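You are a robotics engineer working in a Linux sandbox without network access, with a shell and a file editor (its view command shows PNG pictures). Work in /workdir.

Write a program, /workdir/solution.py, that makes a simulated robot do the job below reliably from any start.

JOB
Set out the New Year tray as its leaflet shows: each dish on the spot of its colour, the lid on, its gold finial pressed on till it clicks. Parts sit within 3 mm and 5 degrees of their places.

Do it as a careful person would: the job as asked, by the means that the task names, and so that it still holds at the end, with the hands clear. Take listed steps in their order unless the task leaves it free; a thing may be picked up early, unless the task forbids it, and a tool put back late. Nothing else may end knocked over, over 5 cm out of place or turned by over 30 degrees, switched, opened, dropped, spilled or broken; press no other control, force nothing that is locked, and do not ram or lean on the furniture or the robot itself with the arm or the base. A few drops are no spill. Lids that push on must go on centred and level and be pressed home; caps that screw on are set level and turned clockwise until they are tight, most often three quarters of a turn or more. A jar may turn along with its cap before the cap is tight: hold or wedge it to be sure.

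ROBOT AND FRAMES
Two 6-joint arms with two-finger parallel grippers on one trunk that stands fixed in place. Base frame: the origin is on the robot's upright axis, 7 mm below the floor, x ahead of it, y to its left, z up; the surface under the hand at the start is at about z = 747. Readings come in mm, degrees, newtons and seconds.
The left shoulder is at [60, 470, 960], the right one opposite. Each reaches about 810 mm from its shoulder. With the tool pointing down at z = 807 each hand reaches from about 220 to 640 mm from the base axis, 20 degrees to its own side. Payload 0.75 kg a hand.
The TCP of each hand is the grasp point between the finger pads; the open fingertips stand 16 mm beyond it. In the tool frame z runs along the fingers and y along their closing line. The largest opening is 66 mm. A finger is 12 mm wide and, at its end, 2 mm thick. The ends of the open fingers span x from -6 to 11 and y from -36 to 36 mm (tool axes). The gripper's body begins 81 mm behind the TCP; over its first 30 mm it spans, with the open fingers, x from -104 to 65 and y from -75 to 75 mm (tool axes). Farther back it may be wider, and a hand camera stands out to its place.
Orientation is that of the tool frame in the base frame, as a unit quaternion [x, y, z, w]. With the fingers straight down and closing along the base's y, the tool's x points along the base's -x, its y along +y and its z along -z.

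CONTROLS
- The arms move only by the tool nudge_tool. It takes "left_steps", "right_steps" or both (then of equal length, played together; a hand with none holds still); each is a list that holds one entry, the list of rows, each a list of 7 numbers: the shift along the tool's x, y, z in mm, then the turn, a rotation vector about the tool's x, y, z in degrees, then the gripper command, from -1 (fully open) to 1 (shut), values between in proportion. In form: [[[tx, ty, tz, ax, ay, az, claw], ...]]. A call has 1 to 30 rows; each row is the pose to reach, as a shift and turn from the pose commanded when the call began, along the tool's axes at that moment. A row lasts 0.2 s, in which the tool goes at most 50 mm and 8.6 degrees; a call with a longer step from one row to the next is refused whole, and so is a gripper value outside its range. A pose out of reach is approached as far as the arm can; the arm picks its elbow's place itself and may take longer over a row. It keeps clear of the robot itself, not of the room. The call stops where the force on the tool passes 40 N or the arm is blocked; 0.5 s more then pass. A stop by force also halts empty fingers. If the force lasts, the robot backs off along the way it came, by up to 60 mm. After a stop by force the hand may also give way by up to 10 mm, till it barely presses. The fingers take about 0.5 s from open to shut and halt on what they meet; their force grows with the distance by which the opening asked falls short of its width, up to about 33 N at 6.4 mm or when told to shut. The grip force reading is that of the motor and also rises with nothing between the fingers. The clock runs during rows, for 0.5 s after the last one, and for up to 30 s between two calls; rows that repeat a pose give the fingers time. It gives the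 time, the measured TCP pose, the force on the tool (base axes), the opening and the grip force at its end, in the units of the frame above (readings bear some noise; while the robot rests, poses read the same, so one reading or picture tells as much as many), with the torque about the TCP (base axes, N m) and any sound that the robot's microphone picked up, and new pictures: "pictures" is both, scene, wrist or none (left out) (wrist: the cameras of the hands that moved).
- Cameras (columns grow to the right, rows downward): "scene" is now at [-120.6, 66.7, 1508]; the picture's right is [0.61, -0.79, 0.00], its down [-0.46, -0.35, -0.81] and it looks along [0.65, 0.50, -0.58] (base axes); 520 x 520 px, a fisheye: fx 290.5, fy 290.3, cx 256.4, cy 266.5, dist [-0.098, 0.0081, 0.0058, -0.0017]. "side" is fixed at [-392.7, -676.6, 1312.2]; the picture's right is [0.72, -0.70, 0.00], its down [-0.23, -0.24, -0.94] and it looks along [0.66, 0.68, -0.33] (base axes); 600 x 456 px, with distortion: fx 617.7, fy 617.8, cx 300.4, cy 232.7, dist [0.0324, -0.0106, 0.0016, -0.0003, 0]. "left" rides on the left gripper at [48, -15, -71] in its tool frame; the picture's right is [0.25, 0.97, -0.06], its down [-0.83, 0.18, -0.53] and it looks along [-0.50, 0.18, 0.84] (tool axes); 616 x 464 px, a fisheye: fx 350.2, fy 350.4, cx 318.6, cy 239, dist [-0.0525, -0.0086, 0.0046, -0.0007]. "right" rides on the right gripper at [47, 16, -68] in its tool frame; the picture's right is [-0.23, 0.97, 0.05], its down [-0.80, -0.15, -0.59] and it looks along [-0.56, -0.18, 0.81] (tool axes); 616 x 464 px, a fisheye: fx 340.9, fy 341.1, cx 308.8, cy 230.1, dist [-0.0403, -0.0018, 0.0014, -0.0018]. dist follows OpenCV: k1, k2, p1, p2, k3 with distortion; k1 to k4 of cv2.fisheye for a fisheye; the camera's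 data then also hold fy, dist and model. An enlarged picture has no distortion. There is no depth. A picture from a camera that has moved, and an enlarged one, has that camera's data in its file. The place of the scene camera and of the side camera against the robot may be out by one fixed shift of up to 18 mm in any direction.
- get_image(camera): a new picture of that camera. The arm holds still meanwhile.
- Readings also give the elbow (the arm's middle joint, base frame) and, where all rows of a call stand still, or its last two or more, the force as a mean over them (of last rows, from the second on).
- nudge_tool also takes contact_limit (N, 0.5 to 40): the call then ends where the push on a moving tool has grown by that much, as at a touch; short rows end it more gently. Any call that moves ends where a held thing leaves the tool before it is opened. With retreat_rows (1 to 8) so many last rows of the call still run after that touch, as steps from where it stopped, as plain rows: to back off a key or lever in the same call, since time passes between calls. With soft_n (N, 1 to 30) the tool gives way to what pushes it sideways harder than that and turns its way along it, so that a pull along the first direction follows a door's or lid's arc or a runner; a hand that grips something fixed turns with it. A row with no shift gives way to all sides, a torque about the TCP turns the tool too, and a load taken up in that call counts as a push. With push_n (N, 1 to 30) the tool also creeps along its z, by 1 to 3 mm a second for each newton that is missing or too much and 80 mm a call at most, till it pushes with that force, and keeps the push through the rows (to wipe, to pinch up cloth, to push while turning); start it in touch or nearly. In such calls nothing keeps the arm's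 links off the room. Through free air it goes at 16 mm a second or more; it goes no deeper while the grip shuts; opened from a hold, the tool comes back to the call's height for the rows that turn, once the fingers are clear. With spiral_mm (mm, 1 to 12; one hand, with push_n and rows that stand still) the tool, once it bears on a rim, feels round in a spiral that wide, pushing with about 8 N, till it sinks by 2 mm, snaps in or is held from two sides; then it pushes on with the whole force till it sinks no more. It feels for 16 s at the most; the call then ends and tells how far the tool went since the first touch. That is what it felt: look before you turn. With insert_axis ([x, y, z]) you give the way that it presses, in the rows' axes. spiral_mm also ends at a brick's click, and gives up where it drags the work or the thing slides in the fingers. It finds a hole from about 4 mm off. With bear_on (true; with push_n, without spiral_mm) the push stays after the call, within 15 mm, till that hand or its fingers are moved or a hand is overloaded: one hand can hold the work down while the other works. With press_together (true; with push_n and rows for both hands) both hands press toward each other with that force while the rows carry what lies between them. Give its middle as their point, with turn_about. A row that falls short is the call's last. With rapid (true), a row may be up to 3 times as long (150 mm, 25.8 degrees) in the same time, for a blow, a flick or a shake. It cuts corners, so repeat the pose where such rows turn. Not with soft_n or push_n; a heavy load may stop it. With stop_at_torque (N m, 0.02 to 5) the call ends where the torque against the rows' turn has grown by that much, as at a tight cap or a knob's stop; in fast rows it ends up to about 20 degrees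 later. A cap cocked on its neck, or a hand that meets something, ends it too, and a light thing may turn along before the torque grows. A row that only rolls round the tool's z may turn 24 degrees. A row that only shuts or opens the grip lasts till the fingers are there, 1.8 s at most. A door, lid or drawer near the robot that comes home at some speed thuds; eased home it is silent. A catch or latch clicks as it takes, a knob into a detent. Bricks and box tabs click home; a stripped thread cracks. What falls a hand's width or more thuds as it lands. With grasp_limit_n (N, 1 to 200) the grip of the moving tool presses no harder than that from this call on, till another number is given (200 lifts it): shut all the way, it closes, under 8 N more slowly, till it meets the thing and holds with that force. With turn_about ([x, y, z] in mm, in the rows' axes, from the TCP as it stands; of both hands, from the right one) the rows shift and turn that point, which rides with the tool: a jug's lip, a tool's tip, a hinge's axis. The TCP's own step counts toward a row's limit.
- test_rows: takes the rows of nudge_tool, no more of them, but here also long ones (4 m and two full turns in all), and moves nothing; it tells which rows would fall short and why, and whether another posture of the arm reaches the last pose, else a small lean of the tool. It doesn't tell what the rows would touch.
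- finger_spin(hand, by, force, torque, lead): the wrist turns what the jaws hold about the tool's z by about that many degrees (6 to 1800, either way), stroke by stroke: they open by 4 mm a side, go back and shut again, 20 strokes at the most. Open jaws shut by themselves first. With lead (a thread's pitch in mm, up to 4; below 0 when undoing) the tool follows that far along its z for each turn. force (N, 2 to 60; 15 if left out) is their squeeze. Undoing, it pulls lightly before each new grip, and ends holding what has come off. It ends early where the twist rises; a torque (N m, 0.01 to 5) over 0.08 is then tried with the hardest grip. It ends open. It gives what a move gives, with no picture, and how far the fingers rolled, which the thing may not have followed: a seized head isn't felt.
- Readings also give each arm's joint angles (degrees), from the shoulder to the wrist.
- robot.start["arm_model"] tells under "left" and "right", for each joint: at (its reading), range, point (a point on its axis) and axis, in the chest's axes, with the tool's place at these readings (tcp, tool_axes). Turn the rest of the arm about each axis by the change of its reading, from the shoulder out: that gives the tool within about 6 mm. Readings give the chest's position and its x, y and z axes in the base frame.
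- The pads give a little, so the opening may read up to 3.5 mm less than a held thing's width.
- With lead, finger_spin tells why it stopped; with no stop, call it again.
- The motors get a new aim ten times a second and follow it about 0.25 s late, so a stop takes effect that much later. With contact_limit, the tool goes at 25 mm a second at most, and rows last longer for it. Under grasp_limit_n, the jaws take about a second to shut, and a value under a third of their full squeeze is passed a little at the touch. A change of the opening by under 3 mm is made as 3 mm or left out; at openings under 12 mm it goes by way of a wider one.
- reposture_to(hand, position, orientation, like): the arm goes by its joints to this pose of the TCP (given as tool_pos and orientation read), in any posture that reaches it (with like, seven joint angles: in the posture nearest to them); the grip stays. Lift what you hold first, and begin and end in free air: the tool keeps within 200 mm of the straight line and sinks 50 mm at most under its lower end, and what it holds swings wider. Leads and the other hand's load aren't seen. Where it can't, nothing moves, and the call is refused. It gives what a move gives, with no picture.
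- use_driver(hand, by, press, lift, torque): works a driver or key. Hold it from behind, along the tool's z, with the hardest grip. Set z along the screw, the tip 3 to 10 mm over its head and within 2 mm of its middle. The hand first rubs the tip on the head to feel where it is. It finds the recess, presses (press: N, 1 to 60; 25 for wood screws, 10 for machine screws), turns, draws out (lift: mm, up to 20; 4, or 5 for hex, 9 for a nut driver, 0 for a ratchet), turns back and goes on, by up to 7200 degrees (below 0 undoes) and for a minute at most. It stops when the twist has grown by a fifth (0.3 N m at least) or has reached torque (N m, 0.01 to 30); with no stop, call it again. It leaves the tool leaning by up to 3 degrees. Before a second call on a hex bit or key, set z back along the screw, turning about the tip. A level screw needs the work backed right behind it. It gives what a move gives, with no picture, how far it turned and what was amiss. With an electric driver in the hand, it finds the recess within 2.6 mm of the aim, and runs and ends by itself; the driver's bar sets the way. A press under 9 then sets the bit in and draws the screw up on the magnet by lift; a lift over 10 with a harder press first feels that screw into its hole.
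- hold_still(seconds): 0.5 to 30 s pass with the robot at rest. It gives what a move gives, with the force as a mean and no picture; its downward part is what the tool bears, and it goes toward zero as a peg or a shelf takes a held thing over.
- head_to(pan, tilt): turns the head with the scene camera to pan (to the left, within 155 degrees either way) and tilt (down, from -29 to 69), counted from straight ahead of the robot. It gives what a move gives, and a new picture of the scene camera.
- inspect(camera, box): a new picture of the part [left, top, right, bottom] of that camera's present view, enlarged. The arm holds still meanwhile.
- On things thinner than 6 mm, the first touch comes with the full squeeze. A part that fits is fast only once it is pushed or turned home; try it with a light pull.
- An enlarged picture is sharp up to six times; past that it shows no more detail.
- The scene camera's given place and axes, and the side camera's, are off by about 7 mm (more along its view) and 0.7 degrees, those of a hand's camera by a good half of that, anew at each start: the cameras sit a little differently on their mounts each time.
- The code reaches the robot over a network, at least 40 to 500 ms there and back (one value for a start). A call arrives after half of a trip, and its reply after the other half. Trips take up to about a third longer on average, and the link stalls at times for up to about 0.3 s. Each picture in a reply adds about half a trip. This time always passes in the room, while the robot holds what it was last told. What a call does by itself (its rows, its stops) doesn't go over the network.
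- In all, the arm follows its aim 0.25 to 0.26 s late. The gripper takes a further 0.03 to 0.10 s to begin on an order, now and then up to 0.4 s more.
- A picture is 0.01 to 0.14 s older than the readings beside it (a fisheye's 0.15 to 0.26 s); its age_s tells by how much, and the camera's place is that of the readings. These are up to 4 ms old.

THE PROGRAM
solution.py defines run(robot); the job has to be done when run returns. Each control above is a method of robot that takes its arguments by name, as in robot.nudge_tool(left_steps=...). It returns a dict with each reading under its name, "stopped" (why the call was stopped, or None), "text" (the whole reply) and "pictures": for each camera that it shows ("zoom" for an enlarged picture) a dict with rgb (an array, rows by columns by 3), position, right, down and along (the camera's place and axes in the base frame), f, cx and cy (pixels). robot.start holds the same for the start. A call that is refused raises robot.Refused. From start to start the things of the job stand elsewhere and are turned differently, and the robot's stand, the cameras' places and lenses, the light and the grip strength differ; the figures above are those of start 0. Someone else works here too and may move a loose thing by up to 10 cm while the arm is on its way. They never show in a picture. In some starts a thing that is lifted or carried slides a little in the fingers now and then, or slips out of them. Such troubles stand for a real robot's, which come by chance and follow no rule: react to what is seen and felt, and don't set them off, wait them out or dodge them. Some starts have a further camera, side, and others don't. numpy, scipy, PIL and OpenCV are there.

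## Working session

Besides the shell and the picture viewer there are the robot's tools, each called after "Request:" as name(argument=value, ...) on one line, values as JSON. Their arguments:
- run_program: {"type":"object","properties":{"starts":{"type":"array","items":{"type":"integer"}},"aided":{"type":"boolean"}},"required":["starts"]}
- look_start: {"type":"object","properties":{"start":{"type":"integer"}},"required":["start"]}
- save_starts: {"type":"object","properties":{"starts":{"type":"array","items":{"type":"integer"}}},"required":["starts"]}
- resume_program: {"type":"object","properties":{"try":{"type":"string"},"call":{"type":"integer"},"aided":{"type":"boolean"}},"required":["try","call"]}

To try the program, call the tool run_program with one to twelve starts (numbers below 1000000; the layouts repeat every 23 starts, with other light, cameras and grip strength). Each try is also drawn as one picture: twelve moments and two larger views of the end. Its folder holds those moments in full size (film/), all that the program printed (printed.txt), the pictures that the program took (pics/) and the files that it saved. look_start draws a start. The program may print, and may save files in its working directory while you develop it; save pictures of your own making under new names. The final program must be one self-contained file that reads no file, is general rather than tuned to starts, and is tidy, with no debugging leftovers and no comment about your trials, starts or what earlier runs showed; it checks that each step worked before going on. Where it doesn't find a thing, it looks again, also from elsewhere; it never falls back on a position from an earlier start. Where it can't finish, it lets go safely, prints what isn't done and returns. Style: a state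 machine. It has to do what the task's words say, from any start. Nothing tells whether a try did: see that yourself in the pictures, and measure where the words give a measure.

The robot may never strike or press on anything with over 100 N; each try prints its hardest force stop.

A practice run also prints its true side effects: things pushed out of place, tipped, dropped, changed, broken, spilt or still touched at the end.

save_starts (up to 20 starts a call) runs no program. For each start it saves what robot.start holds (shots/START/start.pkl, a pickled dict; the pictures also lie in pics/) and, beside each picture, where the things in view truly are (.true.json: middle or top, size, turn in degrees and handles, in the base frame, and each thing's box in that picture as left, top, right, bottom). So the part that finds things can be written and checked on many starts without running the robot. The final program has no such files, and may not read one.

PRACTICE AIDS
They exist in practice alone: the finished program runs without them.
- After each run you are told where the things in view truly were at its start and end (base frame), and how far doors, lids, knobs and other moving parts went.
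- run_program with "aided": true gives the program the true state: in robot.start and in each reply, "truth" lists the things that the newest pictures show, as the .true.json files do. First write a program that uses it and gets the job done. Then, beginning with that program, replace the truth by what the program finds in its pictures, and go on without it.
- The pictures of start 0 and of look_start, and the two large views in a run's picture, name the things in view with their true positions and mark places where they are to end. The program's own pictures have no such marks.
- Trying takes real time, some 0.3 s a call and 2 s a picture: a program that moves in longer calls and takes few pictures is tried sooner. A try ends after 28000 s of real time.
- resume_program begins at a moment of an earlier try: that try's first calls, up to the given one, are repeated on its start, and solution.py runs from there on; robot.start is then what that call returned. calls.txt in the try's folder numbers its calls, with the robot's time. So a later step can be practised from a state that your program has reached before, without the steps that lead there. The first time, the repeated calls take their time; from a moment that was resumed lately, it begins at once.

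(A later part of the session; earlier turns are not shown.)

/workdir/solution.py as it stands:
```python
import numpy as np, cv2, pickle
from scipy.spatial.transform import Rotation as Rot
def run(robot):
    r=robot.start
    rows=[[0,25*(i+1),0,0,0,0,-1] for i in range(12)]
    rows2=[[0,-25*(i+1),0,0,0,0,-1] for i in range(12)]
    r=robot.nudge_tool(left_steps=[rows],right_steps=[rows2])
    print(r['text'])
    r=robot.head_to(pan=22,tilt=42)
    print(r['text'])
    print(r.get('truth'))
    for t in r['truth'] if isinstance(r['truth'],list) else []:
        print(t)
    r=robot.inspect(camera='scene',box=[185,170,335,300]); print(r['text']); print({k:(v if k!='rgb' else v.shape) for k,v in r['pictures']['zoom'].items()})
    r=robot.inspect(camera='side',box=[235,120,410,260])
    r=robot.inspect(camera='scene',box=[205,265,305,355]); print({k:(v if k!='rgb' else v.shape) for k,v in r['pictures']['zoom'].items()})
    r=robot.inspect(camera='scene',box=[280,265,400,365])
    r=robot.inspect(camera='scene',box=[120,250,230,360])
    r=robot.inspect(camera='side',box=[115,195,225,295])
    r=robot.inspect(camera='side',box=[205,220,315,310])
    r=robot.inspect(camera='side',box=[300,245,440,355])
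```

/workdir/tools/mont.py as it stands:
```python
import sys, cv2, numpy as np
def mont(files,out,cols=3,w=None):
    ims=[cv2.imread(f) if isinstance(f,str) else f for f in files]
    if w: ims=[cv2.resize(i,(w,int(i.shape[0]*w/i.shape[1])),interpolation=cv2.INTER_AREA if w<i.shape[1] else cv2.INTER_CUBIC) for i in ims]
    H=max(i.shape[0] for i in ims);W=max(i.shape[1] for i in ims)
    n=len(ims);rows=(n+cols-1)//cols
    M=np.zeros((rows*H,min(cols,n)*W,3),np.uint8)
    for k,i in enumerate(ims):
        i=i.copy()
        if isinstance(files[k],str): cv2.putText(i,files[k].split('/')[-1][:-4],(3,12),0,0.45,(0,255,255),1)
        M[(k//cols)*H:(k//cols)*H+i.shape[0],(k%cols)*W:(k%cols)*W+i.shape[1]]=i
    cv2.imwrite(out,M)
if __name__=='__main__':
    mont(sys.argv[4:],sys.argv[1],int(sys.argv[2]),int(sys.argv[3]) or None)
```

View /tmp/m1.png

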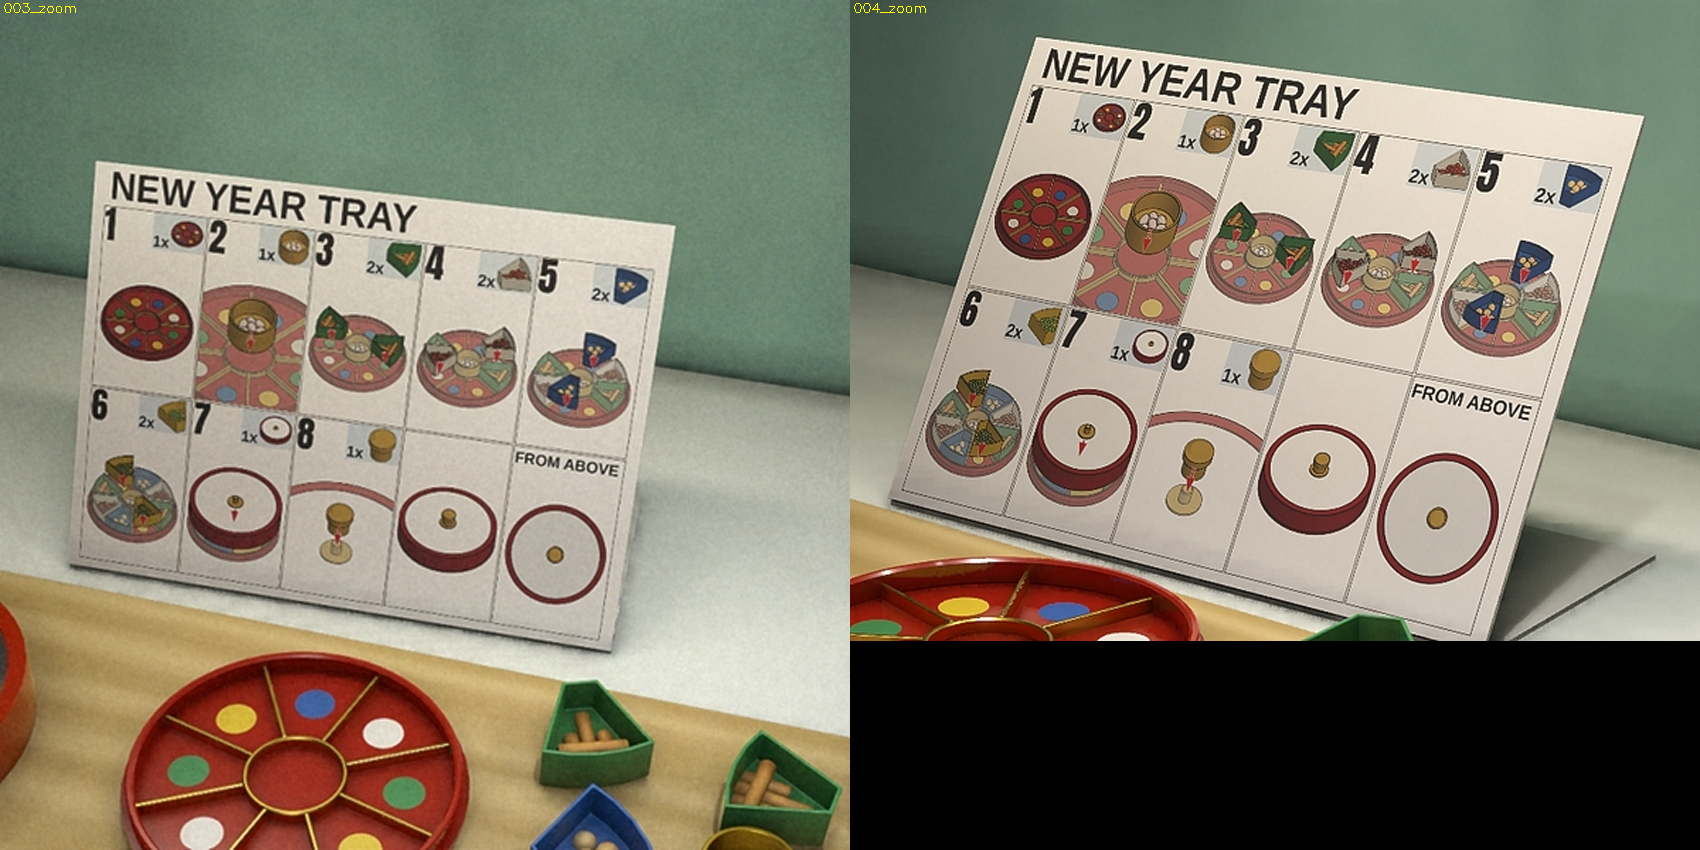

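View /tmp/m2.png

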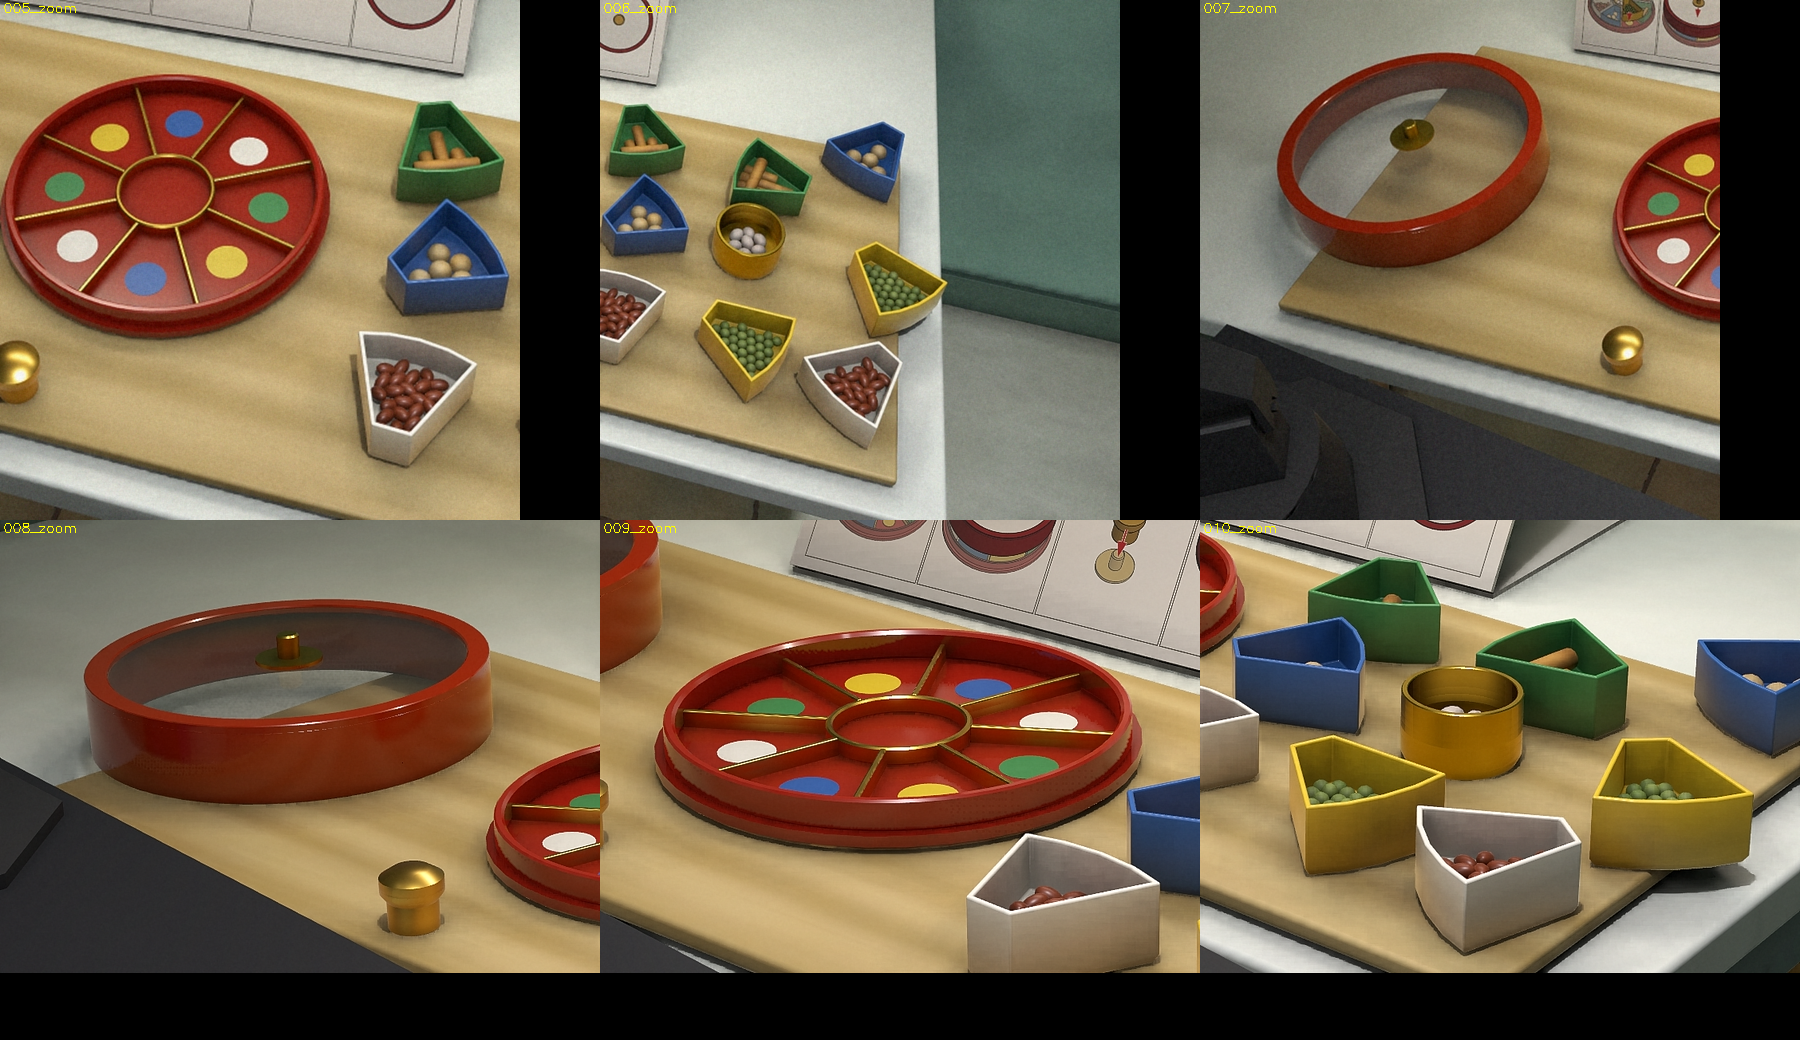

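```bash
cd /workdir; cat > tools/truth.py <<'E'
import pickle, json, numpy as np, glob
def things(s):
    s=s%23
    T={}
    for f in glob.glob(f'/workdir/shots/{s}/pics/*.true.json'):
        for t in json.load(open(f))['things']:
            T[(t['name'],tuple(t['centre']))]=t
    return [T[k] for k in sorted(T)]
E
cat > /tmp/a.py <<'E'
import sys; sys.path.insert(0,'/workdir/tools')
from truth import *
L=np.array([60,470]);R=np.array([60,-470])
for s in range(23):
    th=things(s)
    out=[]
    for t in th:
        c=np.array(t['centre'][:2]); l=np.linalg.norm(c-L); r=np.linalg.norm(c-R)
        if t['name']=='new year tray': tr=f"tray {l:.0f} dir {np.degrees(np.arctan2(*(c-L)[::-1])):.0f} yaw {t['yaw']:.0f} d{t['size'][0]:.0f}"
        elif t['name']=='window lid': lid=l
        elif t['name']=='lid finial': fin=l
        elif 'cup' in t['name']: cup=f"{l:.0f}/{r:.0f}"
        elif 'dish' in t['name']: out.append((l,r))
    print(s,tr,f"lid {lid:.0f} fin {fin:.0f} cup",cup,'|',' '.join(f"{l:.0f}/{r:.0f}" for l,r in sorted(out)))
E
python3 /tmp/a.py
python3 - <<'E'
import pickle,numpy as np
from scipy.spatial.transform import Rotation as Rot
np.set_printoptions(precision=2,suppress=True,linewidth=200)
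for s in range(0,28,2):
    d=pickle.load(open(f'/workdir/shots/{s}/start.pkl','rb'))
    o=[]
    for h in('left','right'):
        R=Rot.from_quat(d[h+'_orientation']).as_matrix();p=d['pictures'][h]
        o+=[(R.T@(p['position']-d[h+'_tool_pos'])).round(),R.T@p['along'],p['f'],p['model']]
    print(s,*o,d['pictures']['scene']['f'],d['pictures']['side']['position'])
E
```

```text
0 tray 429 dir -18 yaw -75 d226 lid 383 fin 265 cup 604/670 | 459/675 527/737 550/594 592/818 626/517 661/717 693/581 769/716
1 tray 512 dir -37 yaw -80 d222 lid 421 fin 268 cup 690/538 | 562/534 634/471 644/608 705/671 735/353 764/603 778/433 845/567
2 tray 522 dir -36 yaw -106 d222 lid 368 fin 272 cup 688/506 | 512/537 625/586 646/448 667/663 724/394 768/600 793/447 859/598
3 tray 402 dir -16 yaw -84 d212 lid 374 fin 186 cup 507/689 | 241/830 325/735 448/622 546/506 571/804 610/615 619/731 699/673
4 tray 517 dir -29 yaw -82 d220 lid 449 fin 319 cup 686/585 | 540/601 575/669 613/518 660/435 675/714 733/478 755/664 836/620
5 tray 451 dir -22 yaw -10 d214 lid 471 fin 293 cup 589/633 | 427/694 520/703 533/584 595/804 606/474 641/717 688/580 756/673
6 tray 563 dir -30 yaw -96 d221 lid 512 fin 351 cup 693/643 | 461/665 548/618 635/508 700/429 711/730 782/644 784/535 881/661
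7 tray 468 dir -24 yaw -82 d225 lid 441 fin 308 cup 621/588 | 459/598 539/668 544/541 637/763 643/462 697/551 702/657 765/600
8 tray 538 dir -30 yaw -78 d216 lid 497 fin 335 cup 709/586 | 434/711 625/647 640/533 728/729 746/465 788/543 803/664 917/689
9 tray 548 dir -31 yaw -103 d209 lid 469 fin 420 cup 712/579 | 529/593 641/676 651/530 707/713 707/431 776/526 777/659 864/618
10 tray 572 dir -29 yaw -83 d223 lid 520 fin 372 cup 741/651 | 444/702 569/602 653/670 665/516 712/439 724/740 764/551 910/674
11 tray 487 dir -33 yaw -73 d216 lid 395 fin 278 cup 634/566 | 440/610 536/551 613/476 678/707 742/605 746/406 761/476 852/580
12 tray 453 dir -23 yaw -94 d230 lid 508 fin 339 cup 567/646 | 431/691 517/593 550/718 593/502 632/776 657/570 683/704 739/607
13 tray 526 dir -33 yaw -89 d213 lid 452 fin 309 cup 635/635 | 417/686 549/562 608/475 718/666 719/355 755/602 787/480 852/576
14 tray 448 dir -25 yaw -92 d208 lid 421 fin 279 cup 577/636 | 422/660 504/568 506/694 588/746 599/454 657/564 657/697 752/616
15 tray 440 dir -19 yaw -83 d221 lid 435 fin 304 cup 631/606 | 319/777 419/658 521/705 531/597 591/791 598/491 681/737 775/699
16 tray 491 dir -31 yaw -96 d200 lid 495 fin 400 cup 338/752 | 487/594 579/528 589/656 642/464 646/731 703/649 731/512 823/613
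17 tray 497 dir -28 yaw -93 d218 lid 414 fin 359 cup 624/615 | 516/614 552/685 571/525 654/767 683/414 689/686 703/541 776/644
18 tray 477 dir -30 yaw -79 d231 lid 413 fin 411 cup 609/598 | 481/610 550/534 562/659 638/730 660/446 713/528 720/673 782/618
19 tray 595 dir -31 yaw -98 d216 lid 519 fin 409 cup 751/595 | 608/567 685/692 686/517 742/445 755/728 799/526 809/651 880/596
20 tray 451 dir -35 yaw 89 d211 lid 505 fin 355 cup 633/590 | 515/603 559/656 588/532 655/745 665/405 709/657 711/538 809/599
21 tray 504 dir -36 yaw -79 d201 lid 410 fin 550 cup 660/553 | 516/556 590/478 595/618 651/404 654/679 704/605 733/482 809/589
22 tray 480 dir -28 yaw -86 d209 lid 420 fin 252 cup 658/623 | 341/751 478/622 558/548 581/683 679/449 718/558 724/688 789/633
0 [ 49. -15. -73.] [-0.5   0.18  0.84] 350.2 fisheye [ 47.  17. -67.] [-0.56 -0.17  0.81] 340.9 fisheye 290.5 [-392.7 -676.6 1312.2]
2 [ 52. -12. -73.] [-0.55  0.14  0.83] 327.1 fisheye [ 53.  20. -71.] [-0.56 -0.12  0.82] 361.1 fisheye 297.2 [ 842.8 -616.2 1164.8]
4 [ 53.  -9. -69.] [-0.56  0.16  0.81] 359.9 fisheye [ 52.  19. -68.] [-0.53 -0.09  0.84] 365.7 fisheye 301.3 [ 194.2 -674.7 1125.3]
6 [ 54. -17. -70.] [-0.6   0.1   0.79] 338.8 fisheye [ 47.  17. -71.] [-0.62 -0.12  0.78] 345.7 fisheye 298.2 [-497.3 -580.8 1335.2]
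8 [ 51. -12. -68.] [-0.64  0.13  0.76] 335.1 fisheye [ 45.  16. -66.] [-0.58 -0.19  0.79] 335.1 fisheye 291.6 [ 234.  -692.1 1267.8]
10 [ 53. -16. -73.] [-0.6   0.18  0.78] 329.7 fisheye [ 54.   9. -67.] [-0.59 -0.19  0.79] 329.9 fisheye 282.3 [-235.6 -448.2 1185.5]
12 [ 46. -11. -69.] [-0.58  0.16  0.8 ] 324.1 fisheye [ 55.  15. -70.] [-0.53 -0.17  0.83] 357.8 fisheye 293.6 [-205.1 -231.9 1255.1]
14 [ 48. -19. -73.] [-0.6   0.11  0.79] 318.4 fisheye [ 47.  14. -66.] [-0.64 -0.14  0.76] 328.3 fisheye 308.1 [ 140.6 -605.8 1060.7]
16 [ 54. -17. -71.] [-0.57  0.13  0.81] 344.3 fisheye [ 46.  14. -68.] [-0.58 -0.16  0.8 ] 348.4 fisheye 281.4 [-275.4 -327.9 1255.9]
18 [ 55.  -8. -68.] [-0.57  0.18  0.8 ] 349.5 fisheye [ 48.  16. -70.] [-0.52 -0.09  0.85] 338.9 fisheye 280.8 [-148.7 -504.8 1118.2]
20 [ 55. -14. -68.] [-0.59  0.18  0.79] 335.6 fisheye [ 51.  19. -65.] [-0.6  -0.17  0.78] 313.1 fisheye 288.0 [ 179.7 -654.6 1267.7]
22 [ 55. -18. -70.] [-0.58  0.14  0.8 ] 340.5 fisheye [ 51.   9. -70.] [-0.51 -0.16  0.85] 350.9 fisheye 288.2 [ 229.7 -993.3 1117.4]
24 [ 52. -17. -68.] [-0.64  0.14  0.76] 328.3 fisheye [ 52.  16. -68.] [-0.59 -0.21  0.78] 355.5 fisheye 298.1 [ 278.7 -711.5 1161.7]
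26 [ 49. -13. -71.] [-0.64  0.15  0.76] 340.0 fisheye [ 58.  13. -71.] [-0.62 -0.11  0.78] 349.0 fisheye 285.9 [  848.9 -1144.7  1502.2]
```

```bash
cd /workdir; mkdir -p exp; cat > exp/base.py <<'E'
import numpy as np, cv2, pickle, os
from scipy.spatial.transform import Rotation as Rot
np.set_printoptions(precision=2,suppress=True,linewidth=200)
DOWN=np.diag([-1.,1,-1])
def Rz(a): return Rot.from_euler('z',a,degrees=True).as_matrix()
def Ry(a): return Rot.from_euler('y',a,degrees=True).as_matrix()
def Rx(a): return Rot.from_euler('x',a,degrees=True).as_matrix()
def rv(R): return Rot.from_matrix(R).as_rotvec(degrees=True)
def vr(v): return Rot.from_rotvec(v,degrees=True).as_matrix()
class B:
    def __init__(s,robot):
        s.robot=robot; s.r=robot.start; s.log=[]
        s.cmd={h:s.pose(h) for h in('left','right')}; s.g={'left':-1,'right':-1}
        s.keep('start',robot.start)
    def keep(s,tag,r):
        s.log.append((tag,{**{k:v for k,v in s.r.items() if k!='pictures'},**r}))
    def save(s): pickle.dump(s.log,open('log.pkl','wb'))
    def pose(s,h): return np.array(s.r[h+'_tool_pos']),Rot.from_quat(s.r[h+'_orientation']).as_matrix()
    def go(s,h,p=None,R=None,g=None,step=30,hold=0,tag='go',**kw):
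        p0,R0=s.cmd[h]
        p=p0 if p is None else np.array(p,float); R=R0 if R is None else R
        if g is not None: s.g[h]=g
        d=R0.T@(p-p0); w=rv(R0.T@R)
        n=int(max(1,np.ceil(np.linalg.norm(d)/step),np.ceil(np.linalg.norm(w)/8)))
        rows=[[*map(float,d*min(1,(i+1)/n)),*map(float,w*min(1,(i+1)/n)),s.g[h]] for i in range(n+hold)]
        s.r=s.robot.nudge_tool(**{h+'_steps':[rows]},**kw); s.cmd[h]=(p,R)
        pm,Rm=s.pose(h)
        print(tag,h,f"t{s.r['time_s']}",'cmd',p,'err',pm-p,rv(Rm@R.T),'F',s.r[h+'_force'],'gap',s.r[h+'_finger_gap'],s.r[h+'_gripper_force'],s.r['stopped'] or '')
        s.keep(tag,{**s.r,'cmd':(p,R)})
    def zoom(s,c,box,tag='zoom'):
        r=s.robot.inspect(camera=c,box=[int(b) for b in box]); s.keep(tag,{**r,'cam':c,'box':box}); return r
    def img(s,c,tag='img'):
        r=s.robot.get_image(camera=c); s.keep(tag,{**r,'cam':c}); return r
E
cat exp/base.py - > solution.py <<'E'
def run(robot):
    b=B(robot); print(os.getcwd(),os.listdir('.'))
    b.go('right',[350,-300,1000],DOWN)
    b.go('left',[336,665,1026],DOWN)
    b.r=robot.head_to(pan=22,tilt=42)
    b.zoom('scene',[200,262,276,338],'s_tray')
    b.zoom('scene',[120,245,200,325],'s_lid')
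    b.zoom('scene',[270,270,356,356],'s_dish')
    b.zoom('side',[170,255,220,295],'d_fin')
    b.zoom('side',[140,205,195,245],'d_stud')
    b.zoom('side',[115,195,225,295],'d_lid')
    b.zoom('side',[205,220,315,310],'d_tray')
    b.zoom('side',[270,245,380,335],'d_dish')
    for p,R in [([430,330,950],DOWN),([480,330,900],DOWN),([500,334,900],DOWN@Ry(-25)),([467,360,900],Rz(90)@DOWN),([440,334,900],Rz(170)@DOWN),([467,360,900],Rz(90)@DOWN),([467,310,900],Rz(-60)@DOWN)]:
        b.go('left',p,R,hold=2)
        r=b.zoom('left',[100,0,520,300],'tray')
    print(r['text'])
    b.img('left')
    b.go('left',[390,130,860],DOWN,hold=2); b.zoom('left',[100,0,520,300],'dish'); b.img('left')
    b.go('left',[480,130,840],DOWN,hold=2); b.zoom('left',[100,0,520,300],'dish'); b.zoom('left',[0,0,616,464],'dish')
    # small steps
    p=np.array([480,130,840.])
    for ax in range(3):
        for d in [1,1,1,1,1,-1,-1,-1,-1,-1,-1,-1]:
            p=p.copy();p[ax]+=d; b.go('left',p,tag='step')
    for g in [0,0.5,0.6,0.7,0.8,0.9,1,0.9,0.8]:
        b.go('left',g=g,tag=f'grip{g}')
        if g in(0.5,1): b.zoom('left',[100,0,520,400],'fingers')
    print(b.r['text'])
    r=robot.test_rows(left_steps=[[[-100,0,0,0,0,0,1],[-150,0,0,0,0,0,1],[-200,0,0,0,0,0,1]]]); print(r)
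    b.go('left',[310,355,850],DOWN,g=-1,hold=2); b.zoom('left',[100,0,520,300],'fin')
    b.go('left',[310,355,900]);b.go('left',[420,628,900],DOWN,g=-1,hold=2); b.zoom('left',[0,0,616,464],'lid')
    b.save()
E
```

```text
(no output)
```

Request:
run_program(starts=[0], aided=true)

```text
start 0: the program ran to its end; ended at 102 s after 85 calls; force stops 0; side effects: none; picture: runs/004_start0/film.png
truly, at the start (base frame, mm): new year tray middle [467.0, 334.0, 771.0], turned -75.0 degrees; candy cup middle [489.0, 45.0, 777.0], turned -113.0 degrees; peanut roll dish middle [563.0, 41.0, 777.0], turned 85.0 degrees; roast peanut dish middle [383.0, -66.0, 777.0], turned 148.0 degrees; sesame ball dish middle [634.0, -42.0, 777.0], turned 157.0 degrees; green pea dish middle [487.0, -76.0, 777.0], turned -132.0 degrees; peanut roll dish middle [570.0, 170.0, 777.0], turned -151.0 degrees; roast peanut dish middle [369.0, 130.0, 777.0], turned 4.0 degrees; sesame ball dish middle [472.0, 141.0, 777.0], turned -40.0 degrees; green pea dish middle [386.0, 27.0, 777.0], turned -107.0 degrees; window lid middle [409.0, 628.0, 789.0], turned 156.0 degrees; lid finial middle [299.0, 355.0, 774.0], turned 112.0 degrees; new year tray board middle [451.0, 288.0, 753.0], turned -84.0 degrees; new year tray leaflet middle [741.0, 406.0, 880.0], turned -81.0 degrees
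truly, at the end (base frame, mm): new year tray middle [467.0, 334.0, 771.0], turned -75.0 degrees; candy cup middle [489.0, 45.0, 777.0], turned -113.0 degrees; peanut roll dish middle [563.0, 41.0, 777.0], turned 85.0 degrees; roast peanut dish middle [383.0, -66.0, 777.0], turned 148.0 degrees; sesame ball dish middle [634.0, -42.0, 777.0], turned 157.0 degrees; green pea dish middle [487.0, -76.0, 777.0], turned -132.0 degrees; peanut roll dish middle [570.0, 170.0, 777.0], turned -151.0 degrees; roast peanut dish middle [369.0, 130.0, 777.0], turned 4.0 degrees; sesame ball dish middle [472.0, 141.0, 777.0], turned -40.0 degrees; green pea dish middle [386.0, 27.0, 777.0], turned -107.0 degrees; window lid middle [409.0, 628.0, 789.0], turned 156.0 degrees; lid finial middle [299.0, 355.0, 774.0], turned 112.0 degrees; new year tray leaflet middle [741.0, 406.0, 880.0], turned -81.0 degrees; new year tray board middle [451.0, 288.0, 753.0], turned -84.0 degrees
 shoulder); short by 45.0 mm and 0.0 degrees; no clear posture reaches the last pose from here)', 'truth': [{'name': 'new year tray', 'centre': [467.0, 334.0, 771.0], 'size': [226.0, 226.0, 23.0], 'yaw': -75.0, 'tilt': 0, 'foot_top_z': [759.0, 782.0]}, {'name': 'candy cup', 'centre': [489.0, 45.0, 777.0], 'size': [60.0, 60.0, 36.0], 'yaw': -113.0, 'tilt': 0, 'foot_top_z': [759.0, 795.0]}, {'name': 'peanut roll dish', 'centre': [563.0, 41.0, 777.0], 'size': [67.0, 74.0, 36.0], 'yaw': 85.0, 'tilt': 0, 'foot_top_z': [759.0, 795.0]}, {'name': 'roast peanut dish', 'centre': [383.0, -66.0, 777.0], 'size': [67.0, 74.0, 36.0], 'yaw': 148.0, 'tilt': 0, 'foot_top_z': [759.0, 795.0]}, {'name': 'sesame ball dish', 'centre': [634.0, -42.0, 777.0], 'size': [67.0, 74.0, 36.0], 'yaw': 157.0, 'tilt': 0, 'foot_top_z': [759.0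, 795.0]}, {'name': 'green pea dish', 'centre': [487.0, -76.0, 777.0], 'size': [67.0, 74.0, 36.0], 'yaw': -132.0, 'tilt': 0, 'foot_top_z': [759.0, 795.0]}, {'name': 'peanut roll dish', 'centre': [570.0, 170.0, 777.0], 'size': [67.0, 74.0, 36.0], 'yaw': -151.0, 'tilt': 0, 'foot_top_z': [759.0, 795.0]}, {'name': 'roast peanut dish', 'centre': [369.0, 130.0, 777.0], 'size': [67.0, 74.0, 36.0], 'yaw': 4.0, 'tilt': 0, 'foot_top_z': [759.0, 795.0]}, {'name': 'sesame ball dish', 'centre': [472.0, 141.0, 777.0], 'size': [67.0, 74.0, 36.0], 'yaw': -40.0, 'tilt': 0, 'foot_top_z': [759.0, 795.0]}, {'name': 'green pea dish', 'centre': [386.0, 27.0, 777.0], 'size': [67.0, 74.0, 36.0], 'yaw': -107.0, 'tilt': 0, 'foot_top_z': [759.0, 795.0]}, {'name': 'window lid', 'centre': [409.0, 628.0, 789.0], 'size': [226.0, 226.0, 60.0], 'yaw': 156.0, 'tilt': 0, 'foot_top_z': [759.0, 819.0]}, {'name': 'lid finial', 'centre': [299.0, 355.0, 774.0], 'size': [31.0, 31.0, 30.0], 'yaw': 112.0, 'tilt': 0, 'foot_top_z': [759.0, 790.0]}, {'name': 'new year tray board', 'centre': [451.0, 288.0, 753.0], 'size': [760.0, 340.0, 12.0], 'yaw': -84.0, 'tilt': 0, 'foot_top_z': [747.0, 759.0]}, {'name': 'new year tray leaflet', 'centre': [741.0, 406.0, 880.0], 'size': [420.0, 193.0, 265.0], 'yaw': -81.0, 'tilt': 0, 'foot_top_z': [747.0, 1013.0]}], 'pictures': {}}
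go left t96.8 cmd [310. 355. 850.] err [12.1 33.1 -2.2] [ -0.11   0.34 -13.33] F [1.4, -0.9, -0.5] gap 66.0 0.1 
go left t98.5 cmd [310. 355. 900.] err [ 8.4 34.6 -4.9] [ -0.23   0.69 -13.33] F [0.4, 0.7, -1.8] gap 66.0 0.0 
go left t101.7 cmd [420. 628. 900.] err [69.8  0.4 -2.2] [ -0.92   0.34 -12.86] F [-3.6, -0.9, 0.0] gap 66.0 0.1
```

```bash
cd /workdir; ls runs/004_start0 ; cut -c1-260 runs/004_start0/printed.txt | grep -v "^right_\|^chest\|^head"
```

```text
calls.txt
film
film.png
log.pkl
pics
printed.txt
solution.py
/workdir/runs/004_start0 ['.link', 'solution.py', 'printed.txt', 'pics']
go right t2.8 cmd [ 350. -300. 1000.] err [ 1.3  1.4 -3.2] [ 0.11  0.46 -0.34] F [1.7, 0.8, 1.1] gap 66.0 0.1 
go left t5.7 cmd [ 336.  665. 1026.] err [-0.7 -0.7 -3.9] [-0.57  0.34  0.11] F [-2.4, -1.5, -1.6] gap 66.0 0.0 
go left t14.5 cmd [430. 330. 950.] err [-3.2  1.4  0. ] [0.11 0.57 0.  ] F [-2.1, 0.9, -0.4] gap 66.0 0.1 
go left t16.8 cmd [480. 330. 900.] err [-2.4 -1.   0.9] [0.11 0.69 0.11] F [-3.7, 0.8, 1.4] gap 66.0 0.0 
go left t19.2 cmd [500. 334. 900.] err [ 1.1  1.2 -6.4] [0.4  0.99 0.32] F [3.8, -0.5, -0.4] gap 66.0 0.1 
go left t23.3 cmd [467. 360. 900.] err [-1.7 -0.2  0.3] [ 0.08  0.24 -0.16] F [-1.7, 0.3, 0.1] gap 66.0 0.0 
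go left t26.6 cmd [440. 334. 900.] err [ 6.3  5.7 -5.7] [ -0.02   1.04 -13.43] F [3.1, -1.0, 0.0] gap 66.0 0.0 
go left t30.4 cmd [467. 360. 900.] err [ 8.5 -2.2 -1.2] [ -0.32   0.49 -12.91] F [-3.0, 1.0, -0.9] gap 66.0 0.1 
go left t35.9 cmd [467. 310. 900.] err [-1.7  1.8  0. ] [ -0.2    0.11 -12.75] F [-1.8, 0.4, 0.2] gap 66.0 0.0 
0.93 times; it has an f, cx and cy of its own
go left t39.6 cmd [390. 130. 860.] err [-40.7  25.2   0.7] [  0.46   0.11 -12.97] F [-2.3, 1.7, 0.2] gap 66.0 0.0 
go left t42.5 cmd [480. 130. 840.] err [-42.4   3.1   0.3] [  0.23   0.   -12.86] F [-2.1, 1.9, -0.1] gap 66.0 0.3 
step left t44.6 cmd [481. 130. 840.] err [-42.5   2.5   1. ] [  0.23   0.   -12.97] F [-2.8, 2.0, -0.9] gap 66.0 0.0 
step left t45.6 cmd [482. 130. 840.] err [-42.7   1.6   0.7] [  0.23   0.   -12.97] F [-3.7, 2.4, -0.8] gap 66.0 0.0 
step left t46.6 cmd [483. 130. 840.] err [-43.6   1.6   0.2] [  0.23   0.   -12.97] F [-3.7, 1.4, 0.5] gap 66.0 0.1 
step left t47.6 cmd [484. 130. 840.] err [-43.    1.1   0.4] [  0.23   0.   -12.97] F [-2.2, 2.1, -0.5] gap 66.0 0.1 
step left t48.6 cmd [485. 130. 840.] err [-43.4   1.8   0. ] [  0.23   0.   -12.97] F [-3.4, 2.6, 0.9] gap 66.0 0.1 
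step left t49.6 cmd [484. 130. 840.] err [-42.4   1.8   0. ] [  0.23   0.   -12.97] F [-1.9, 1.1, -0.1] gap 66.0 0.0 
step left t50.6 cmd [483. 130. 840.] err [-41.4   1.8   0. ] [  0.23   0.   -12.97] F [-0.1, -0.5, 0.7] gap 66.0 0.0 
step left t51.7 cmd [482. 130. 840.] err [-40.4   1.8   0. ] [  0.23   0.   -12.97] F [0.4, -0.6, 0.9] gap 66.0 0.1 
step left t52.7 cmd [481. 130. 840.] err [-40.2   2.4  -1.4] [  0.34   0.   -12.97] F [1.8, -1.5, 0.5] gap 66.0 0.2 
step left t53.6 cmd [480. 130. 840.] err [-39.9   3.3  -2.9] [  0.46   0.11 -12.97] F [2.8, -2.3, 0.5] gap 66.0 0.0 
step left t54.6 cmd [479. 130. 840.] err [-39.8   2.7  -3.1] [  0.46   0.11 -12.97] F [2.8, -2.2, 0.9] gap 66.0 0.2 
step left t55.6 cmd [478. 130. 840.] err [-39.6   3.3  -4.1] [  0.46   0.34 -12.97] F [2.3, -2.1, -0.6] gap 66.0 0.0 
step left t56.6 cmd [478. 131. 840.] err [-40.1   3.2  -4.9] [  0.57   0.46 -12.97] F [3.1, -2.7, -0.2] gap 66.0 0.1 
step left t57.6 cmd [478. 132. 840.] err [-40.9   2.3  -6.3] [  0.57   0.57 -12.97] F [3.1, -3.0, -0.1] gap 66.0 0.2 
step left t58.6 cmd [478. 133. 840.] err [-41.5   1.9  -7.3] [  0.69   0.57 -13.1 ] F [2.9, -1.5, -0.5] gap 66.0 0.0 
step left t59.6 cmd [478. 134. 840.] err [-41.5   0.9  -7.3] [  0.69   0.57 -13.1 ] F [2.1, -2.3, -0.1] gap 66.0 0.0 
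step left t60.6 cmd [478. 135. 840.] err [-41.7   2.3  -8.8] [  0.8   0.8 -13.1] F [3.4, -2.8, -0.6] gap 66.0 0.1 
step left t61.6 cmd [478. 134. 840.] err [-41.7   3.2  -8.8] [  0.8   0.8 -13.1] F [2.1, -2.6, -1.5] gap 66.0 0.0 
step left t62.6 cmd [478. 133. 840.] err [-41.7   4.2  -8.8] [  0.8   0.8 -13.1] F [1.4, -1.5, -1.2] gap 66.0 0.1 
step left t63.6 cmd [478. 132. 840.] err [-41.7   5.2  -8.8] [  0.8   0.8 -13.1] F [1.6, -0.5, -0.3] gap 66.0 0.1 
step left t64.5 cmd [478. 131. 840.] err [-41.6   6.2  -8.8] [  0.8   0.8 -13.1] F [-0.4, -0.4, -0.8] gap 66.0 0.0 
step left t65.5 cmd [478. 130. 840.] err [-42.3   6.7  -8.9] [  0.8   0.8 -13.1] F [1.3, -1.7, -1.1] gap 66.0 0.1 
step left t66.6 cmd [478. 129. 840.] err [-43.2   6.4  -8.8] [  0.8   0.8 -13.1] F [0.1, -0.3, -0.3] gap 66.0 0.1 
step left t67.6 cmd [478. 128. 840.] err [-43.4   7.   -8.3] [  0.8    0.8  -12.97] F [-1.1, 0.9, -0.5] gap 66.0 0.0 
step left t68.6 cmd [478. 128. 841.] err [-43.7   6.7  -9.1] [  0.8    0.8  -12.97] F [-1.2, 0.4, -1.4] gap 66.0 0.1 
step left t69.6 cmd [478. 128. 842.] err [-43.7   6.7  -9.8] [  0.8    0.92 -12.97] F [-1.4, 1.0, -0.8] gap 66.0 0.0 
step left t70.6 cmd [478. 128. 843.] err [-43.9   6.9 -10.6] [  0.92   1.03 -12.98] F [-0.7, 0.0, -1.3] gap 66.0 0.0 
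step left t71.6 cmd [478. 128. 844.] err [-43.4   6.5 -10.8] [  0.8    0.92 -12.97] F [-1.1, 0.7, -2.1] gap 66.0 0.1 
step left t72.7 cmd [478. 128. 845.] err [-43.6   6.6 -11.6] [  0.92   1.03 -12.98] F [-0.8, 1.2, -2.1] gap 66.0 0.0 
step left t73.6 cmd [478. 128. 844.] err [-43.6   6.6 -10.6] [  0.92   1.03 -12.98] F [-0.4, 0.6, -1.3] gap 66.0 0.1 
step left t74.6 cmd [478. 128. 843.] err [-43.6   6.6  -9.6] [  0.92   1.03 -12.98] F [-0.2, 0.6, -0.6] gap 66.0 0.1 
step left t75.6 cmd [478. 128. 842.] err [-43.5   6.5  -8.6] [  0.92   0.92 -12.97] F [0.4, 0.1, -0.3] gap 66.0 0.1 
step left t76.6 cmd [478. 128. 841.] err [-43.2   6.3  -7.6] [  0.8    0.92 -12.97] F [0.0, -0.3, 0.2] gap 66.0 0.0 
step left t77.6 cmd [478. 128. 840.] err [-42.5   5.7  -6.5] [  0.69   0.69 -12.97] F [1.3, -0.6, -1.3] gap 66.0 0.0 
step left t78.7 cmd [478. 128. 839.] err [-42.1   5.4  -5.5] [  0.57   0.57 -12.97] F [0.7, -0.5, -0.2] gap 66.0 0.1 
step left t79.7 cmd [478. 128. 838.] err [-41.9   5.2  -4.1] [  0.57   0.46 -12.97] F [0.5, -0.4, -0.5] gap 66.0 0.1 
grip0 left t80.9 cmd [478. 128. 838.] err [-42.    5.1  -4.1] [  0.46   0.57 -12.97] F [-1.2, 1.0, -0.3] gap 33.0 0.0 
grip0.5 left t82.1 cmd [478. 128. 838.] err [-42.    5.   -4.1] [  0.46   0.57 -12.97] F [-0.8, 0.7, -0.3] gap 17.2 0.2 
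grip0.6 left t84.0 cmd [478. 128. 838.] err [-42.1   4.9  -4.1] [  0.46   0.57 -12.97] F [-1.8, 1.9, 0.1] gap 12.9 0.1 
grip0.7 left t85.5 cmd [478. 128. 838.] err [-42.2   4.9  -4.1] [  0.46   0.57 -12.97] F [-1.2, 0.8, -0.2] gap 9.9 0.1 
grip0.8 left t87.1 cmd [478. 128. 838.] err [-42.3   4.8  -4.1] [  0.34   0.57 -12.97] F [-0.9, 2.2, -0.4] gap 5.9 0.1 
grip0.9 left t88.6 cmd [478. 128. 838.] err [-42.3   4.7  -4.1] [  0.34   0.57 -12.97] F [0.1, 0.4, -0.3] gap 3.6 0.0 
grip1 left t90.2 cmd [478. 128. 838.] err [-42.2   4.5  -4.5] [  0.34   0.57 -12.86] F [0.0, 0.0, -0.3] gap 0.0 25.1 
grip0.9 left t91.8 cmd [478. 128. 838.] err [-42.2   4.5  -4.5] [  0.34   0.69 -12.86] F [0.2, -0.8, 0.4] gap 4.0 0.0 
grip0.8 left t93.3 cmd [478. 128. 838.] err [-41.9   4.8  -4.2] [  0.34   0.46 -12.86] F [1.1, -1.4, 0.5] gap 5.9 0.1 
time_s: 93.3
left_tool_pos: [436.1, 132.8, 833.8]
left_orientation: [0.112, 0.994, 0.003, -0.004]
left_force: [1.1, -1.4, 0.5]
left_mean force: [1.03, -0.94, -0.05]
left_moment: [0.05, 0.07, -0.01]
left_finger_gap: 5.9
left_gripper_force: 0.1
left_joint angles: [41.9, 38.7, 0.0, 75.6, 0.0, 66.3, 28.9]
left_elbow: [234.0, 314.0, 1157.2]
left joints allow a turn about the tool's z of: [200.0, -140.0]
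{'stopped': None, 'text': 'left hand would fall short: row 2, 3 (row 2: joint 2 at its end (1 is at the shoulder); short by 45.0 mm and 0.0 degrees; no clear posture reaches the last pose from here)', 'left hand would fall short': 'row 2, 3 (row 2: joint 2 at 
go left t96.8 cmd [310. 355. 850.] err [12.1 33.1 -2.2] [ -0.11   0.34 -13.33] F [1.4, -0.9, -0.5] gap 66.0 0.1 
go left t98.5 cmd [310. 355. 900.] err [ 8.4 34.6 -4.9] [ -0.23   0.69 -13.33] F [0.4, 0.7, -1.8] gap 66.0 0.0 
go left t101.7 cmd [420. 628. 900.] err [69.8  0.4 -2.2] [ -0.92   0.34 -12.86] F [-3.6, -0.9, 0.0] gap 66.0 0.1 
```

```bash
cd /workdir/runs/004_start0/pics; ls *.png | tr '\n' ' '; Z=($(ls *zoom.png)); python3 /workdir/tools/mont.py /tmp/m1.png 3 0 ${Z[3]} ${Z[4]} ${Z[8]} ${Z[9]} ${Z[10]} ${Z[11]};  python3 /workdir/tools/mont.py /tmp/m2.png 3 0 ${Z[15]} $(ls *left.png | tail -1) ${Z[17]} ${Z[18]} ${Z[19]} ${Z[20]}
```

```text
000_left.png 000_right.png 000_scene.png 000_side.png 004_scene.png 005_zoom.png 006_zoom.png 007_zoom.png 008_zoom.png 009_zoom.png 010_zoom.png 011_zoom.png 012_zoom.png 015_zoom.png 017_zoom.png 019_zoom.png 022_zoom.png 024_zoom.png 027_zoom.png 030_zoom.png 031_left.png 033_zoom.png 034_left.png 037_zoom.png 038_zoom.png 084_zoom.png 091_zoom.png 097_zoom.png 101_zoom.png 
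```

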